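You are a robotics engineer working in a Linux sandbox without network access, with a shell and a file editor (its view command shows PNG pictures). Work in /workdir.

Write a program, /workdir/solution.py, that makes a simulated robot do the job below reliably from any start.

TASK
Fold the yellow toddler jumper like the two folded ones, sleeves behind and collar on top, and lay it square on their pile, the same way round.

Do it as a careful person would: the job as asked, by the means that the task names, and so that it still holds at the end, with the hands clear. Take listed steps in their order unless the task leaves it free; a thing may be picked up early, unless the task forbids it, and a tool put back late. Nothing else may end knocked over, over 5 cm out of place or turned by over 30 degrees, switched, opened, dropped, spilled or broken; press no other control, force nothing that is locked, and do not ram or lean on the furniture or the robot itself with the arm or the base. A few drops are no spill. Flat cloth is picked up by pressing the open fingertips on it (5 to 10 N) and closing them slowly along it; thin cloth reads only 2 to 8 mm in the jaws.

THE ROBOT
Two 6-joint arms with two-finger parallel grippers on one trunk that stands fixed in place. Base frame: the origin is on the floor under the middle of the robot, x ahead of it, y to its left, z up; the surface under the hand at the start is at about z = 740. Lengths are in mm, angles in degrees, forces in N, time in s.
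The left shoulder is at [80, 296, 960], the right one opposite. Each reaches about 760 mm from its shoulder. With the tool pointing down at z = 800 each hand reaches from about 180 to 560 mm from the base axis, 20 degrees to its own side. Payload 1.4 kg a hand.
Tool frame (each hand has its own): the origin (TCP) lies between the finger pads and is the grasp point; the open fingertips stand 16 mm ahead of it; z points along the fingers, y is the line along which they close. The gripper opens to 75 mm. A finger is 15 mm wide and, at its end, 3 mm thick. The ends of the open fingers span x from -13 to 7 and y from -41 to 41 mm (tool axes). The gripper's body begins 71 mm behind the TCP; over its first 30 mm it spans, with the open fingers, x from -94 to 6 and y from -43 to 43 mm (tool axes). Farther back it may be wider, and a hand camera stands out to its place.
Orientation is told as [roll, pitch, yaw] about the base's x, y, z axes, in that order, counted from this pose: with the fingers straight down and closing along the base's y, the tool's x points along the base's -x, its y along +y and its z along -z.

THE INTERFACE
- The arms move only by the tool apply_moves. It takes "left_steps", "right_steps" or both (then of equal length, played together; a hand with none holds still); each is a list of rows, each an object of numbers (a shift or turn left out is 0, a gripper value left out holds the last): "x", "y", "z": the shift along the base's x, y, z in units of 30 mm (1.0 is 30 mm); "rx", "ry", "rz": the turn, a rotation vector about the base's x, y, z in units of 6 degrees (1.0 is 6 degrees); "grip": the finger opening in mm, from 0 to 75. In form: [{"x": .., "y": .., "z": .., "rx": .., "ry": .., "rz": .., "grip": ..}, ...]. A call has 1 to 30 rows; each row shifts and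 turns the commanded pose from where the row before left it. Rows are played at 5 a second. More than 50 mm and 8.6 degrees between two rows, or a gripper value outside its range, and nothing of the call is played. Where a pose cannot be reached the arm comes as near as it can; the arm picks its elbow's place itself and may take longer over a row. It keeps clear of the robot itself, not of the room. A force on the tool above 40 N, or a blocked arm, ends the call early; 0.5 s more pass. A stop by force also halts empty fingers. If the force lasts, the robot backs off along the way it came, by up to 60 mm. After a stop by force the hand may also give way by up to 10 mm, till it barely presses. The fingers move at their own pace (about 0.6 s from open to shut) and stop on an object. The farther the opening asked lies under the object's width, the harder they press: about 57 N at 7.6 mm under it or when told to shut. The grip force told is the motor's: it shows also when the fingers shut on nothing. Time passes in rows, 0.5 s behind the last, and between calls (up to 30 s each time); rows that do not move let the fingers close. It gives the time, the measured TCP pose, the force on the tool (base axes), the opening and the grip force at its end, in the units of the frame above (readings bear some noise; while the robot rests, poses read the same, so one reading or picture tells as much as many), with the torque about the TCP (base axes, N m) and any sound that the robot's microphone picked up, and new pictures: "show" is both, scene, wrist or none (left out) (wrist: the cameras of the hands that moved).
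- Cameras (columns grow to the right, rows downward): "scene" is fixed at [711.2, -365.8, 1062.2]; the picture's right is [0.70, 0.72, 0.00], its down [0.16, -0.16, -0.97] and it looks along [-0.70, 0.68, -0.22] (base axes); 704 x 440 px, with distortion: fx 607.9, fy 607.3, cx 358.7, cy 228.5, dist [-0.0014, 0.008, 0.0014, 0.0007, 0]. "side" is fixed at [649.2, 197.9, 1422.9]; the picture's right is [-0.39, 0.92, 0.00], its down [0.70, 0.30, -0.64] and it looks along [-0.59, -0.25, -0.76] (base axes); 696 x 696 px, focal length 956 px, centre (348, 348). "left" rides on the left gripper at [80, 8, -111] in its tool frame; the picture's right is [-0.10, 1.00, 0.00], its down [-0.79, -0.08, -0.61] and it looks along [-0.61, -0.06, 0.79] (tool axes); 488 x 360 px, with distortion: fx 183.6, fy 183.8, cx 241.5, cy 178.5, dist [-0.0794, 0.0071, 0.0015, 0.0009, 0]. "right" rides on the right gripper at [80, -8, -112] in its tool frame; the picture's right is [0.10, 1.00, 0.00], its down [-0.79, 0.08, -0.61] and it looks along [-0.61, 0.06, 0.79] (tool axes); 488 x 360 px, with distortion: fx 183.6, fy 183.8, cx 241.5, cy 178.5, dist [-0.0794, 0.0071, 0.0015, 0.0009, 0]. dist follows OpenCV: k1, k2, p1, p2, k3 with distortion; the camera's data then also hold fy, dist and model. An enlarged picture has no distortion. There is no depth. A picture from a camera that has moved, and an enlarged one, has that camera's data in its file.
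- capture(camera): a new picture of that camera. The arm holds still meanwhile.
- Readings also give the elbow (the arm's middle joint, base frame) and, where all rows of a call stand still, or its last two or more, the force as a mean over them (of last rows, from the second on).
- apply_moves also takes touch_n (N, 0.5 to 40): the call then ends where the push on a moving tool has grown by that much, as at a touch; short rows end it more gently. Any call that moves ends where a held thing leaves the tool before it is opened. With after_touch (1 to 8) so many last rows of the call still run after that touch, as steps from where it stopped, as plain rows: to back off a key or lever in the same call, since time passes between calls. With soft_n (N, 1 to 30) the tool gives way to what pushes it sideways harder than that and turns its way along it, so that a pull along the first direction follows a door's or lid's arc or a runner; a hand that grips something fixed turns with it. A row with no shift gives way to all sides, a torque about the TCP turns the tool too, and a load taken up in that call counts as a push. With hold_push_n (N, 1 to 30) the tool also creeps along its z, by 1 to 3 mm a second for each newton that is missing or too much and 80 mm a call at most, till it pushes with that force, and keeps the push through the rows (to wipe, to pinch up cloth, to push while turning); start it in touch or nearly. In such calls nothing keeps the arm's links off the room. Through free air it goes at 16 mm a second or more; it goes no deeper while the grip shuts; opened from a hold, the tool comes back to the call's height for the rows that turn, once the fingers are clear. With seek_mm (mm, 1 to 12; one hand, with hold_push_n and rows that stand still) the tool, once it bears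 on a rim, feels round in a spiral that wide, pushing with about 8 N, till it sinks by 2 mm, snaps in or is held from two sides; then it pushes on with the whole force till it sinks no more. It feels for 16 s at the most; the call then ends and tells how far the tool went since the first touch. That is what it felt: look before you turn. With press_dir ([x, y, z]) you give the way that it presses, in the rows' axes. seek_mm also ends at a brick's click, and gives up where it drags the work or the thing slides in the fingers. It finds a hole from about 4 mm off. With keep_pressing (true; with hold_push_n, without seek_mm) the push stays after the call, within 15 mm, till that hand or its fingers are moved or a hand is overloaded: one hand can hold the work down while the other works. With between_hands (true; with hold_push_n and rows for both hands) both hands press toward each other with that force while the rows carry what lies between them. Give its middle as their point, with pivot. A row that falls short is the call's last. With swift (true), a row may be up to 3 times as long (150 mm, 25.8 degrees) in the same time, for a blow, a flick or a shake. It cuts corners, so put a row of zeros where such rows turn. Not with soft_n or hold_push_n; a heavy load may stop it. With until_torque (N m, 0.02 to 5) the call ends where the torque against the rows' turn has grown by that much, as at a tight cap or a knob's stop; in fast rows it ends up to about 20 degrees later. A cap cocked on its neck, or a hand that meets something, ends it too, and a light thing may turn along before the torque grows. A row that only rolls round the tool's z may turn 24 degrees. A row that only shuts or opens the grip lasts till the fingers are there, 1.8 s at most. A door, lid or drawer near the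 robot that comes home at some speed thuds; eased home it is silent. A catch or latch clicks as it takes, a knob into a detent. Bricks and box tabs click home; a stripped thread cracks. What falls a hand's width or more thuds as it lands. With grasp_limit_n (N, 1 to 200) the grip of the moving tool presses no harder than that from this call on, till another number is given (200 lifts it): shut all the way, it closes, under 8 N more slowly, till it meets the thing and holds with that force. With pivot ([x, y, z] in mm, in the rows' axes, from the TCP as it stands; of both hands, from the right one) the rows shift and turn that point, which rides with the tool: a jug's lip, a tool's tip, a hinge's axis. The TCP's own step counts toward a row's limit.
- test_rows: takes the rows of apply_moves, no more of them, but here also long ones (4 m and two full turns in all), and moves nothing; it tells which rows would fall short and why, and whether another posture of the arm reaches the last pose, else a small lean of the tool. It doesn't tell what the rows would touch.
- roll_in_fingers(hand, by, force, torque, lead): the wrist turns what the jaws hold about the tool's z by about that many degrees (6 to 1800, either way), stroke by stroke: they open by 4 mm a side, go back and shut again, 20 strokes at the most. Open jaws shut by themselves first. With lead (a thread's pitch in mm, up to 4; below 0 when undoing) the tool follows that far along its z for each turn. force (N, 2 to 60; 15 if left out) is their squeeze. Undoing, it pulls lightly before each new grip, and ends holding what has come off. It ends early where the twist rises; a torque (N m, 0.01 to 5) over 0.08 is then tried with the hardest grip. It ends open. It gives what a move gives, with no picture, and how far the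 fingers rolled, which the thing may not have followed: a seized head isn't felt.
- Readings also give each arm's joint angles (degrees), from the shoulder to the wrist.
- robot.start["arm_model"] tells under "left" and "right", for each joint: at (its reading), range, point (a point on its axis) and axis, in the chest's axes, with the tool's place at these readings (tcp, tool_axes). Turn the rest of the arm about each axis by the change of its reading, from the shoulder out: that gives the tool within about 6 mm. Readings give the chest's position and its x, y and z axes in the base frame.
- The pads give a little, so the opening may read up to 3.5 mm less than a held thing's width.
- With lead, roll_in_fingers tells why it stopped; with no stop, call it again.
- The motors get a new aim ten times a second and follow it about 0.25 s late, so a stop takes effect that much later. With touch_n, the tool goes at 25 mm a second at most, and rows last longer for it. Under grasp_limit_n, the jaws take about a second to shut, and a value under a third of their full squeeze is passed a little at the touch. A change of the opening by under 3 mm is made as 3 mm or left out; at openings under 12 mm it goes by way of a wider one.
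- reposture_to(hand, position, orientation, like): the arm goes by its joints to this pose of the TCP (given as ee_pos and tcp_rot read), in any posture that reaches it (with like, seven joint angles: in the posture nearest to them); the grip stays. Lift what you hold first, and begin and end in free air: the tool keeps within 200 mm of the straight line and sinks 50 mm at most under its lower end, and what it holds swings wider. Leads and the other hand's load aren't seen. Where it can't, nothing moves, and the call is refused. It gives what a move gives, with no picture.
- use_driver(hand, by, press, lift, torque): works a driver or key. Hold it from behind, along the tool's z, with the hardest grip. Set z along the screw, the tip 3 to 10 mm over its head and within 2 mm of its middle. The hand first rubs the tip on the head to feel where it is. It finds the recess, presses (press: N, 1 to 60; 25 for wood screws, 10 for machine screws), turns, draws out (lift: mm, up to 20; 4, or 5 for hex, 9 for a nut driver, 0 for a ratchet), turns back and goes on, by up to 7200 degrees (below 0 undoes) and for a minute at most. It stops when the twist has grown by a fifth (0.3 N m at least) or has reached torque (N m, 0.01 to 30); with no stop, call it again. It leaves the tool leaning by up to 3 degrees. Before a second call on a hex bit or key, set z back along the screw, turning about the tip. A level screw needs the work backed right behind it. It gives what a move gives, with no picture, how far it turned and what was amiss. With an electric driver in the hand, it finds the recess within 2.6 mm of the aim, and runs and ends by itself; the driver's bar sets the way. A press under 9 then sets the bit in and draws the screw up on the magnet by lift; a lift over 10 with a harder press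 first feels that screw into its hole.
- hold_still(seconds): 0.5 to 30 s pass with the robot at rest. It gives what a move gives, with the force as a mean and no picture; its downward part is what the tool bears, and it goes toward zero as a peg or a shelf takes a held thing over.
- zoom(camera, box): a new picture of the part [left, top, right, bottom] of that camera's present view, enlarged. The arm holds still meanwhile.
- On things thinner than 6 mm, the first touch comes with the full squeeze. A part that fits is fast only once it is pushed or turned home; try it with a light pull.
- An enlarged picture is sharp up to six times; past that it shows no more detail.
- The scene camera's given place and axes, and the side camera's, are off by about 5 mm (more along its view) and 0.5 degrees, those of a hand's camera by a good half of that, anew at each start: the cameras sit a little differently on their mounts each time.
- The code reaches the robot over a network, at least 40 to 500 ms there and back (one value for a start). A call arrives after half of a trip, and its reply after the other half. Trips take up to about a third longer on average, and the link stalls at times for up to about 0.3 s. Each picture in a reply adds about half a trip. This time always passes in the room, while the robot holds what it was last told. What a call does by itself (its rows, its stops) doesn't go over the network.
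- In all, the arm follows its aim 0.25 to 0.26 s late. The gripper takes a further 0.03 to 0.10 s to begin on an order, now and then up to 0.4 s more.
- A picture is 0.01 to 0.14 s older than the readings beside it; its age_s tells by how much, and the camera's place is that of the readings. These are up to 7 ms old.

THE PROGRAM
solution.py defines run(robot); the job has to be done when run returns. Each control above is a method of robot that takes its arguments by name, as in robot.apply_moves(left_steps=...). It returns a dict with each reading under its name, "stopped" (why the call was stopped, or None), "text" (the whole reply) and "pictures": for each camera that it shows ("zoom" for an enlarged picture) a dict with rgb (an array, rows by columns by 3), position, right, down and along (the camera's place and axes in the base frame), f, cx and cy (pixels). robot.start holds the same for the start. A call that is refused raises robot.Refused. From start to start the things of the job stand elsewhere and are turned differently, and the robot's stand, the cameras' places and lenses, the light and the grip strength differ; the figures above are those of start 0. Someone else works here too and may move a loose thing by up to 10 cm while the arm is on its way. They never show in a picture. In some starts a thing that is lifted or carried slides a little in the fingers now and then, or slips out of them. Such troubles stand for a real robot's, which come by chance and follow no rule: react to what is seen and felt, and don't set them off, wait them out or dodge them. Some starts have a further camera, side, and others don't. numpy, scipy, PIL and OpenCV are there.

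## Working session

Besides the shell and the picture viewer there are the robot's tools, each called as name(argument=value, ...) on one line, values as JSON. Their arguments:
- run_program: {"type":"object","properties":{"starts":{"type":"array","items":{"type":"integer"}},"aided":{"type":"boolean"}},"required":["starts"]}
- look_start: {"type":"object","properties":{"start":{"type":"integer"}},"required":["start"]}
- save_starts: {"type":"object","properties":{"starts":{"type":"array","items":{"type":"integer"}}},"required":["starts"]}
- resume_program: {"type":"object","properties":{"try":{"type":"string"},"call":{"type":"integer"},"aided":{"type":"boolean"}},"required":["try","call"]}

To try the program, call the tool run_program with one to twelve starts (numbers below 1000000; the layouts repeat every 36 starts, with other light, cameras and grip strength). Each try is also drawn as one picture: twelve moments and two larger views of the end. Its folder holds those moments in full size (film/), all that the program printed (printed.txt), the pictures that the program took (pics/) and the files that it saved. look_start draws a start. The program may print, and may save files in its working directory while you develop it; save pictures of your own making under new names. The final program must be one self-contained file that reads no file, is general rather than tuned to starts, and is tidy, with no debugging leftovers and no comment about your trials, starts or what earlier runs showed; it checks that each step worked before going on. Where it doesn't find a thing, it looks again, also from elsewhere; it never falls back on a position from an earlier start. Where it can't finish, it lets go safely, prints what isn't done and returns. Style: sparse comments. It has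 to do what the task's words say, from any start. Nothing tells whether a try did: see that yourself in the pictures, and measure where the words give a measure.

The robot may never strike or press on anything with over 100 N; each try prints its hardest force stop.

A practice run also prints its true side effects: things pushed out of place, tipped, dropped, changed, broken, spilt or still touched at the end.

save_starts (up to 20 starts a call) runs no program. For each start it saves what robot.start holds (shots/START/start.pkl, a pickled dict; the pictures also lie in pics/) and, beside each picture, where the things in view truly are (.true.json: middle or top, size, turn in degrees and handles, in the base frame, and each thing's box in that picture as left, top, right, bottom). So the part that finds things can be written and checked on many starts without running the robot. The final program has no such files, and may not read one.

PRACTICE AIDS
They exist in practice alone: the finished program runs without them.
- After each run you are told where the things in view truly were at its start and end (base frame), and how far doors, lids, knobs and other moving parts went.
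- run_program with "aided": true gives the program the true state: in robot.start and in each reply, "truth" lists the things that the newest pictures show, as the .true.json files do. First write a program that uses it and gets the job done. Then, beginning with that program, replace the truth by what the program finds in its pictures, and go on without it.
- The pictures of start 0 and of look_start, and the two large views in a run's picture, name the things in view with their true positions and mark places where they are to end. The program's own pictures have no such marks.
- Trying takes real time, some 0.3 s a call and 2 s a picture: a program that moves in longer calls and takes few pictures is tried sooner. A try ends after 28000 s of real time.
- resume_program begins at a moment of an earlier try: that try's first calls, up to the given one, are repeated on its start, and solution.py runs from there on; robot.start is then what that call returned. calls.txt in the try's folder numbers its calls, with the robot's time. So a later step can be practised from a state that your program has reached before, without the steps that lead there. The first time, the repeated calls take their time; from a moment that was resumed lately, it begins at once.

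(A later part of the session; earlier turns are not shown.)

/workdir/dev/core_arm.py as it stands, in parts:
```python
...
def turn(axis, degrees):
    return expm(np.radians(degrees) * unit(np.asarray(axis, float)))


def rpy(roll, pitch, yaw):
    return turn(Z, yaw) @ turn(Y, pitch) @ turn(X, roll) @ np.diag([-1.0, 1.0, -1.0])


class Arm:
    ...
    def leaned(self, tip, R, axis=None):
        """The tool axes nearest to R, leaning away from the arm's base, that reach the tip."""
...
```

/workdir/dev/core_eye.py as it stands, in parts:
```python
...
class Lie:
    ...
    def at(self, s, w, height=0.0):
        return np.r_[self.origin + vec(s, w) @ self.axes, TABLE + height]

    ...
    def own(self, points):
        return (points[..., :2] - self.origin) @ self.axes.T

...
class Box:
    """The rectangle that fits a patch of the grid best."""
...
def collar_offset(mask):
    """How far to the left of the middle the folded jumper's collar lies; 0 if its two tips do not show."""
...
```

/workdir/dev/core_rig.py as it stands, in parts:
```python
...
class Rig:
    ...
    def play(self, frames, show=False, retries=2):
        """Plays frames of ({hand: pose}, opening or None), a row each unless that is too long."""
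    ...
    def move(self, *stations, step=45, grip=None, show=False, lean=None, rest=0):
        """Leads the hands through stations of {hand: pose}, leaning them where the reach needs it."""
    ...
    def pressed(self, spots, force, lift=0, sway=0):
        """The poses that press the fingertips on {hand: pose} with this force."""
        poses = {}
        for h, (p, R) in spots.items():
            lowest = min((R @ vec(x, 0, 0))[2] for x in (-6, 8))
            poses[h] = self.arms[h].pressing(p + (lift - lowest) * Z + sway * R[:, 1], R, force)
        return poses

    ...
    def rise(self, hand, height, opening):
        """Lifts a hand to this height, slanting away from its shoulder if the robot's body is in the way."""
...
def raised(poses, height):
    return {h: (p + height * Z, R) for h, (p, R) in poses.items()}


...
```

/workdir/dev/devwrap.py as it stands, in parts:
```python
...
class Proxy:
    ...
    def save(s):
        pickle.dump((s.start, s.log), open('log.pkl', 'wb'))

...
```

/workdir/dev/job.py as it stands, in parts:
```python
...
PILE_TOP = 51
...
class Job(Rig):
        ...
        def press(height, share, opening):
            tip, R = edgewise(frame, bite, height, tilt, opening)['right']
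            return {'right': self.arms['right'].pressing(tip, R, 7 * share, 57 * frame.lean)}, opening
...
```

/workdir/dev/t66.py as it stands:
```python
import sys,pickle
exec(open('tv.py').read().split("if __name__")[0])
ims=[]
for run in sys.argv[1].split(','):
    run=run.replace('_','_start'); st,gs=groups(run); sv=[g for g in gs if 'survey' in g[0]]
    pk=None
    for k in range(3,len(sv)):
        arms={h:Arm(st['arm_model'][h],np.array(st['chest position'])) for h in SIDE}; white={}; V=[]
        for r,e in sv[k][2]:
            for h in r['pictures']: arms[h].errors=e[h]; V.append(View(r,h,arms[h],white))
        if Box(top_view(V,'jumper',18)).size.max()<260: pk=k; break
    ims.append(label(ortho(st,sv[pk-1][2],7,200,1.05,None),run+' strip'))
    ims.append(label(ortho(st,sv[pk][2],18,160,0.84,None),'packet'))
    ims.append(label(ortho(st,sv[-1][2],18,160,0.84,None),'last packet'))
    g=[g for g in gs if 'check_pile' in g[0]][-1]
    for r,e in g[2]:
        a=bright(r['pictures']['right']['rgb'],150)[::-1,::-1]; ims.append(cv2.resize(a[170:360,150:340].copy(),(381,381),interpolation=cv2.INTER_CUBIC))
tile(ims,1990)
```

View /workdir/v/e.png

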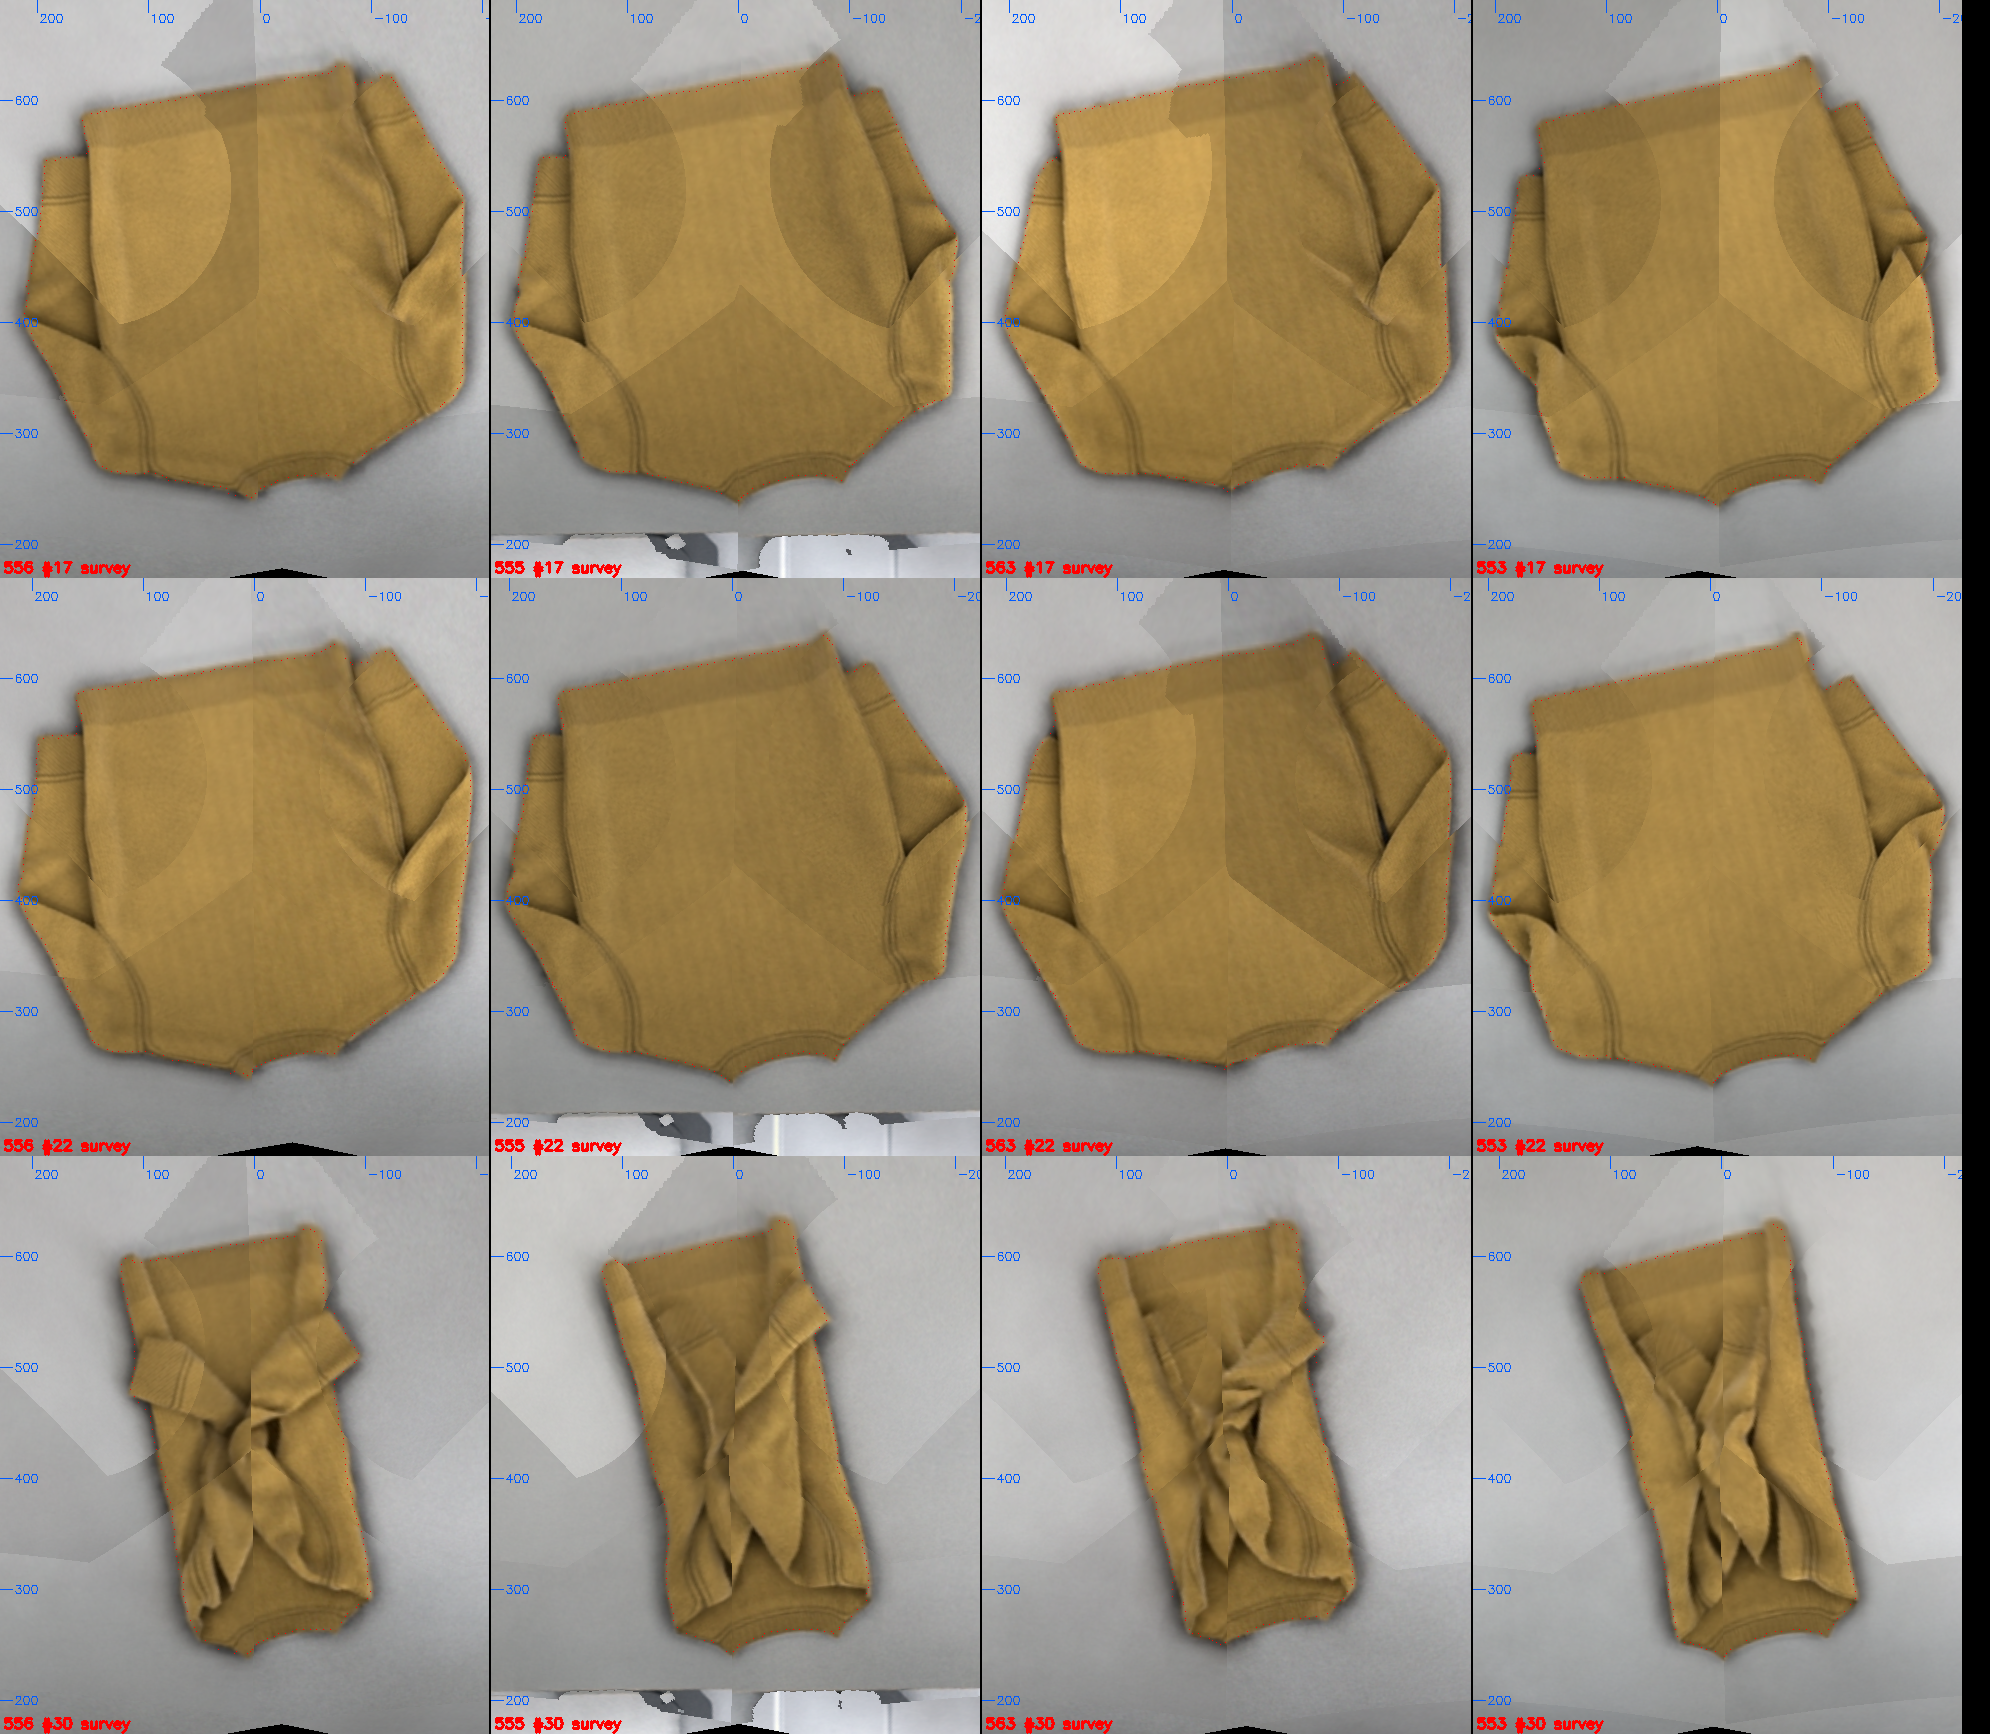

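```bash
cd /workdir/dev; python3 t66.py 050_556,050_555,050_563,050_552
```

```text
(no output)
```

View /workdir/v/a.png

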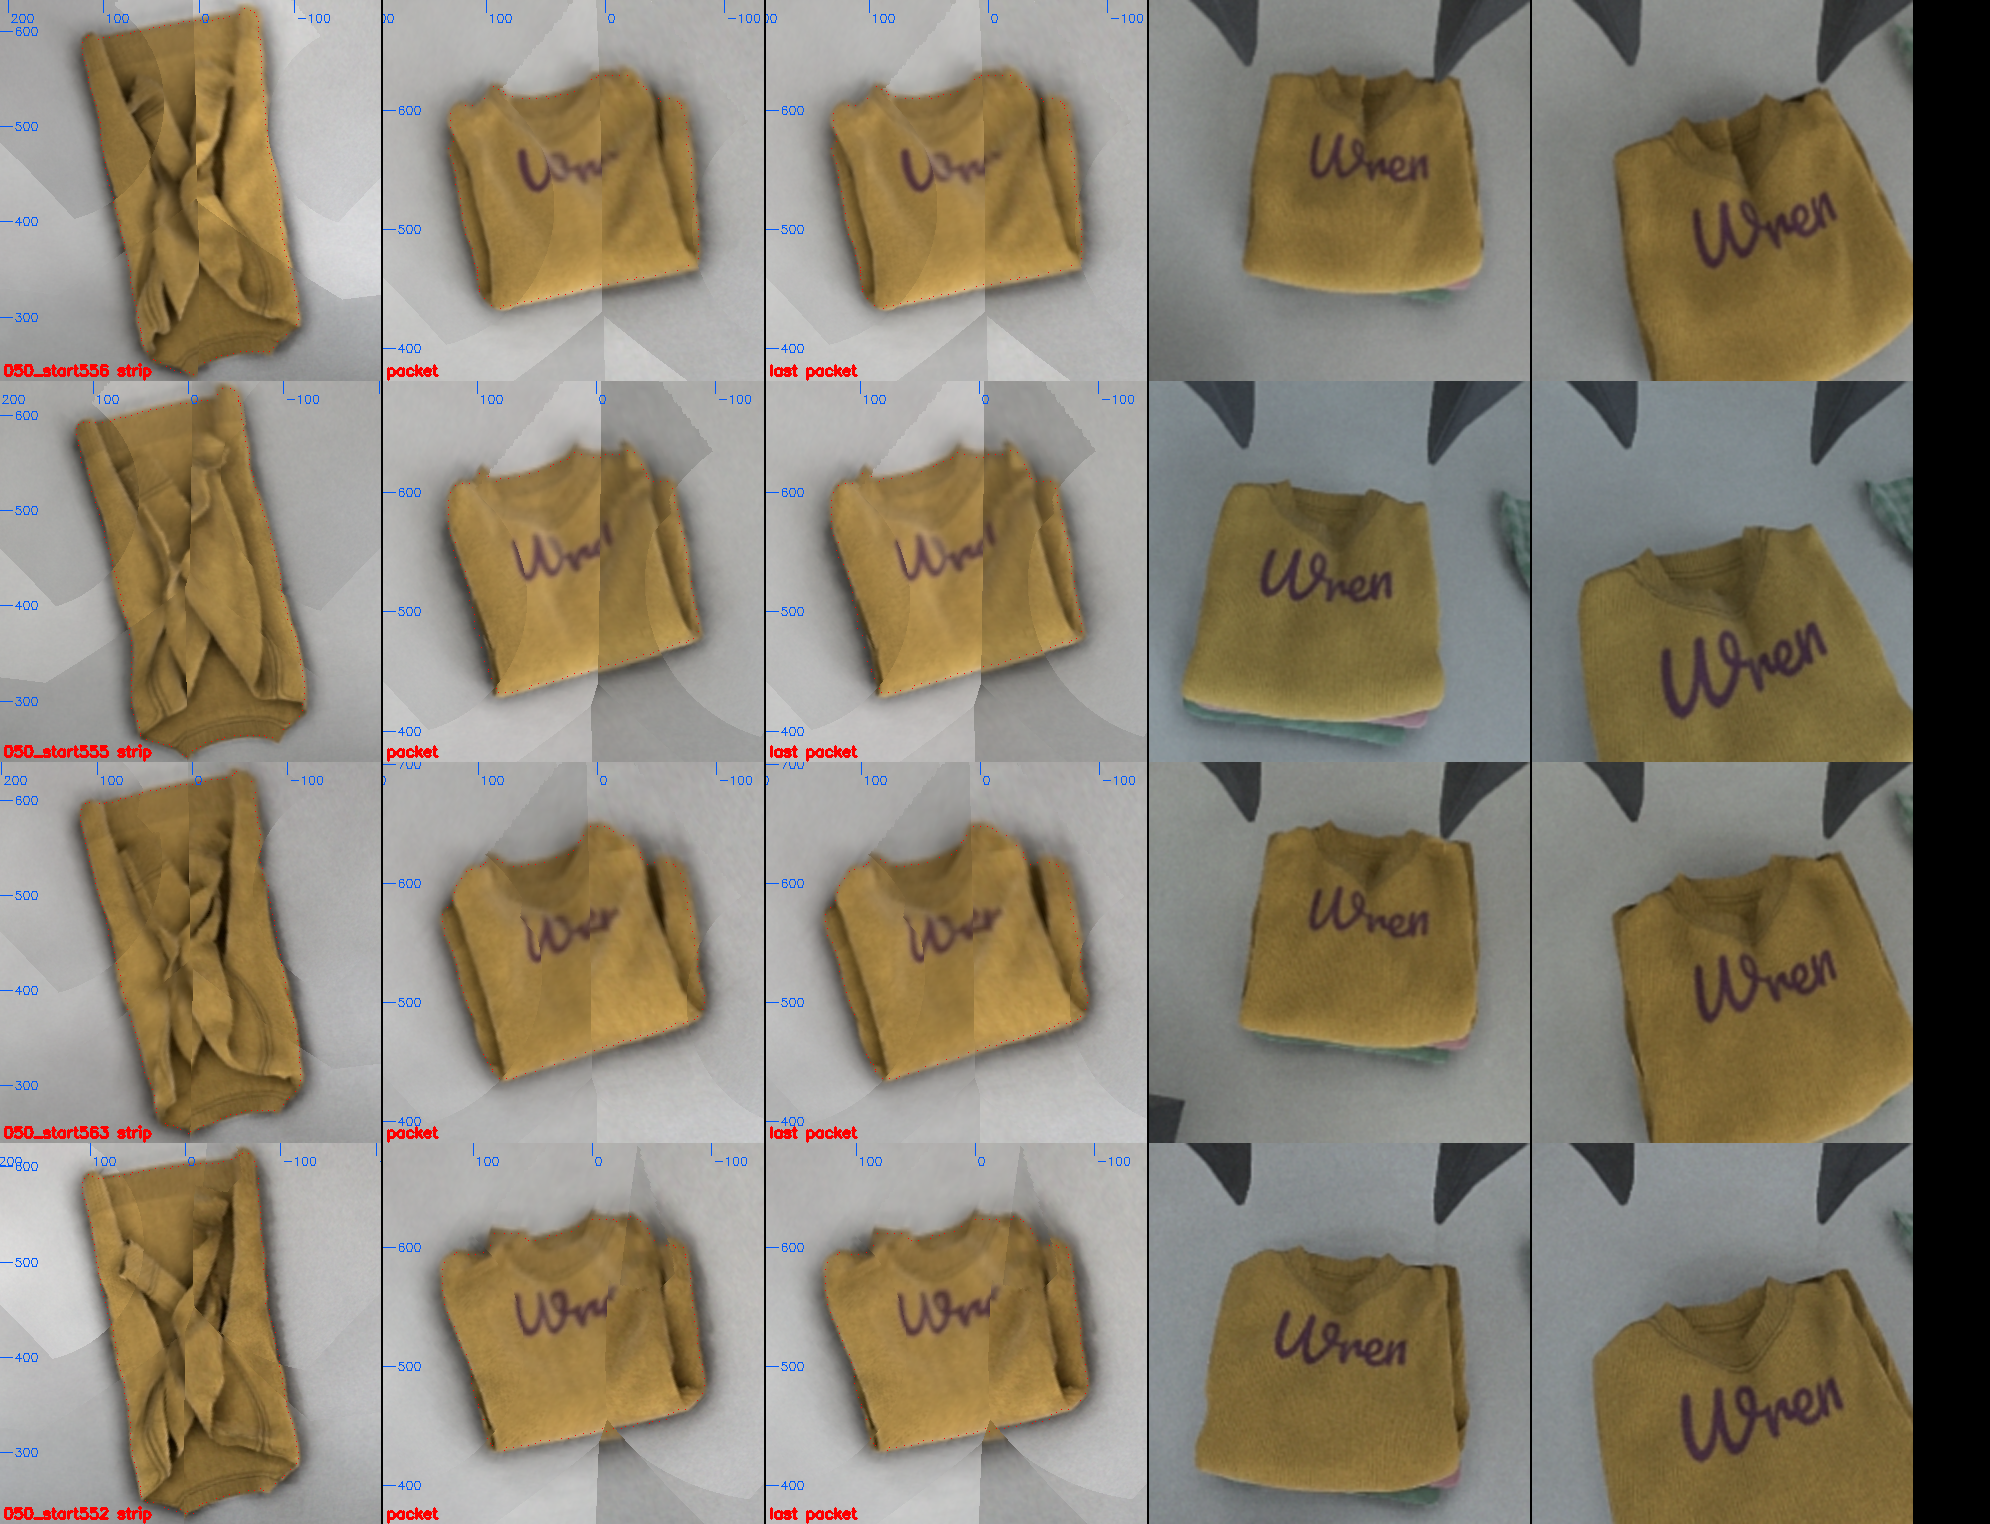

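```bash
cd /workdir/dev; cat >> y1.py <<'E'

def spread(self, s=62, force=4, first=16, last=56, depth=2):
    pile = self.pile.centre
    w = pile.own(Box(self.mask).centre.origin)[1] + collar_offset(self.mask) + 3
    R = turn(Z, pile.yaw) @ rpy(0, 0, 0)
    spots = self.leaned({'right': (pile.at(s, w, PILE_TOP + depth), R)}, pile.lean)
    self.move(raised(spots, 70), grip=first, lean=pile.lean)
    self.press(spots, first, force, pile.lean)
    with suppress(Dropped): self.play([(self.pressed(spots, force), o) for o in np.linspace(first, last, 6)[1:]])
    with suppress(Dropped): self.play([(self.pressed(spots, f, lift), last) for f, lift in ((2, 0), (0, 0), (0, 10), (0, 25))])
    self.rise('right', 160, last)
E
python3 rs2.py y1.py "STEPS=['print(job.is_even(11), collar_offset(job.mask), job.lies_square(), job.until(job.even_up, job.is_even, 2), collar_offset(job.mask), job.lies_square())', 'spread(job)']" 044_start548 044_start546; tail -3 ../runs/044_start546/calls.txt
```

```text
110 259.7 s apply_moves
111 264.9 s apply_moves
112 266.9 s apply_moves
```

resume_program(try="runs/044_start546", call=112)

```text
start 546: the program ran to its end; ended at 313 s after 28 calls; force stops 0; side effects: none; picture: runs/052_start546/film.png
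truly, at the start (base frame, mm): yellow toddler jumper middle [463.0, -100.0, 742.0], its own corners (two of the hem, then the upper outer ends) [[362.0, 253.0, 746.0], [362.0, -453.0, 746.0], [605.0, -265.0, 741.0], [605.0, 64.0, 741.0]], the middle of its top edge [646.0, -100.0, 742.0], 100% lying open; folded toddler jumper middle [402.0, -604.0, 778.0], turned -89.0 degrees; folded toddler jumper middle [396.0, -597.0, 753.0], turned -91.0 degrees
truly, at the end (base frame, mm): yellow toddler jumper middle [385.0, -606.0, 804.0], its own corners (two of the hem, then the upper outer ends) [[407.0, -535.0, 803.0], [400.0, -688.0, 799.0], [439.0, -678.0, 798.0], [470.0, -568.0, 798.0]], the middle of its top edge [480.0, -622.0, 799.0], 23% lying open; folded toddler jumper middle [396.0, -606.0, 778.0], turned -90.0 degrees; folded toddler jumper middle [392.0, -599.0, 753.0], turned -93.0 degrees; green muslin middle [458.0, -901.0, 758.0], its own corners [[446.0, -904.0, 741.0], [420.0, -982.0, 741.0], [526.0, -955.0, 741.0], [557.0, -823.0, 741.0]], 29% lying open
044_start546
before out 9 s -89.0 93.0 L [82, 82, 84, 84, 86, 84, 86, 83] R [93, 93, 95, 97, 97, 97, 98, 96]
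The fold measures 182 x 188 mm, and its edges lie within 9 mm of those of the pile.
The fold measures 182 x 188 mm, and its edges lie within 5 mm of those of the pile.
True -10.136361832480446 True True -4.777366700945478 True
after out 8 s -89.0 93.0 L [84, 84, 86, 88, 88, 88, 89, 87] R [91, 91, 93, 95, 95, 95, 98, 96]
after out 9 s -87.0 93.0 L [84, 84, 88, 88, 88, 88, 90, 89] R [91, 91, 93, 95, 95, 95, 96, 96]
```

```bash
cd /workdir/dev; cp sol_050.py ../solution.py; ls -dt ../runs/* | head -1
```

```text
../runs/052_start546
```

View /workdir/runs/052_start546/seq.png

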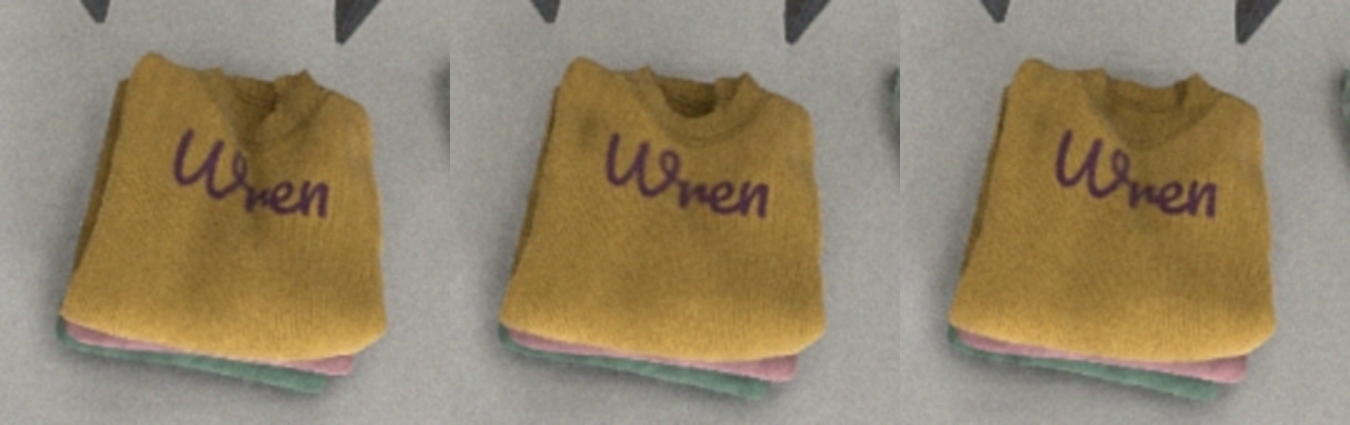

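```bash
cd /workdir/dev; cmp sol_050.py ../solution.py && echo same; ls ../runs/050_start563; cmp ../runs/050_start563/solution.py ../solution.py 2>&1; grep -n "#" ../solution.py | cut -c1-170; python3 - <<'E'
from PIL import Image
ims=[Image.open(f'/workdir/runs/050_start{s}/film.png') for s in range(552,564)]
w,h=ims[0].size; print(w,h)
o=Image.new('RGB',(4*480,3*300))
for i,im in enumerate(ims):
    o.paste(im.crop((640,600,1280,1000)).resize((480,300)),((i%4)*480,(i//4)*300))
o.save('/workdir/v/ends.png')
E
```

```text
same
calls.txt
film
film.png
log.pkl
pics
printed.txt
solution.py
18:TIP = np.array([-3.0, 0.0, 16.0])                      # middle of the fingertips, tool frame
19:STIFFNESS = np.array([80, 80, 80, 10, 10, 10]) * 1e3   # joints, N mm per radian
63:        self.errors = np.zeros(15)    # of the joints, of the camera's place and axes, and of the arm's place
140:                    (323, 360), (338, 300), (338, 237), (303, 237), (295, 214)])    # in the right hand's picture
141:# Half the outline of the spread jumper: distance from the collar's top, distance from the middle line.
161:        self.lean = -np.r_[self.axes[1], 0]    # turning about this takes a hand's body toward the robot
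309:    # A shift of both arms alike does not show in the pictures, so the readings settle it.
551:WORK = Lie(264, -35, 12)    # where the jumper is folded; turned so that the right wrist can take the finished fold
552:FOLD = 81                   # half the width between the side folds, which spread a little later
696:        lead((30, 13, -25, 88), (13, 22, -25, 88), (20, 80, -25, 88), step=15)    # strokes the collar flat
865:        frame = Lie(*self.pile.centre.at(0, 3)[:2], self.pile.centre.yaw + 1.5)    # the trailing end drifts to the right
927:        own, wanted = self.pile.centre.own(GRID[self.mask]), self.pile.size + 12    # the pile's rounded edges look shorter than they are
1280 1000
```

View /workdir/v/ends.png

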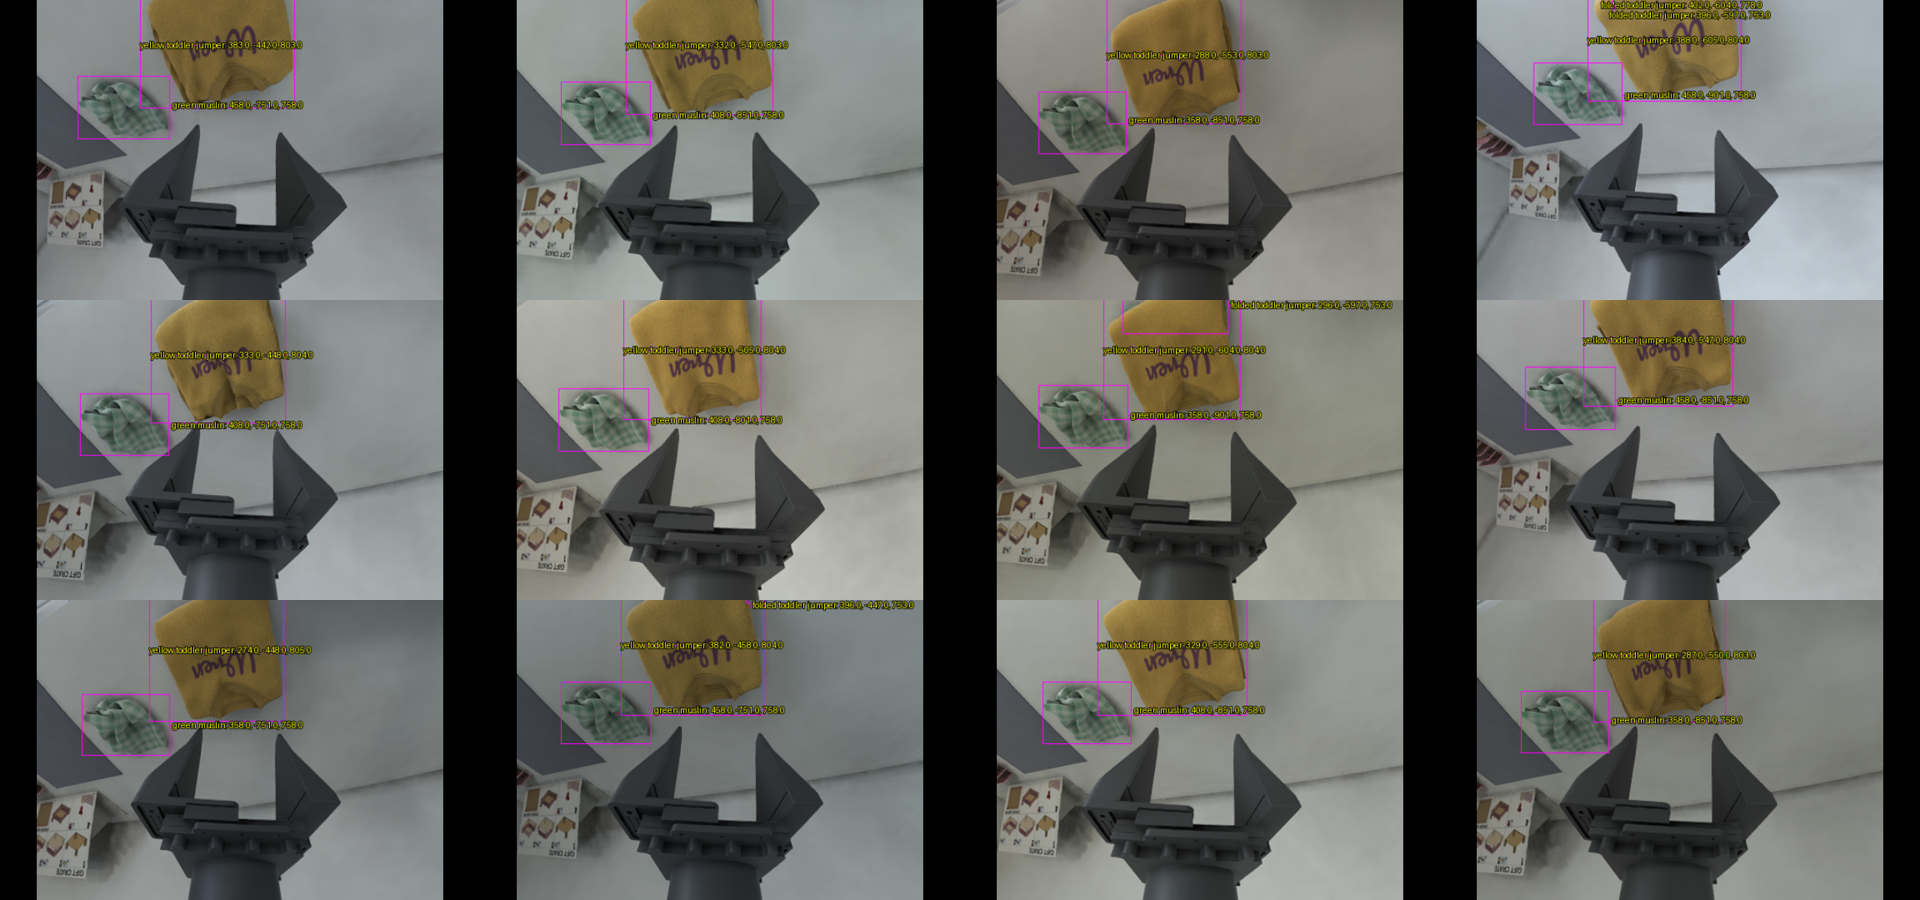

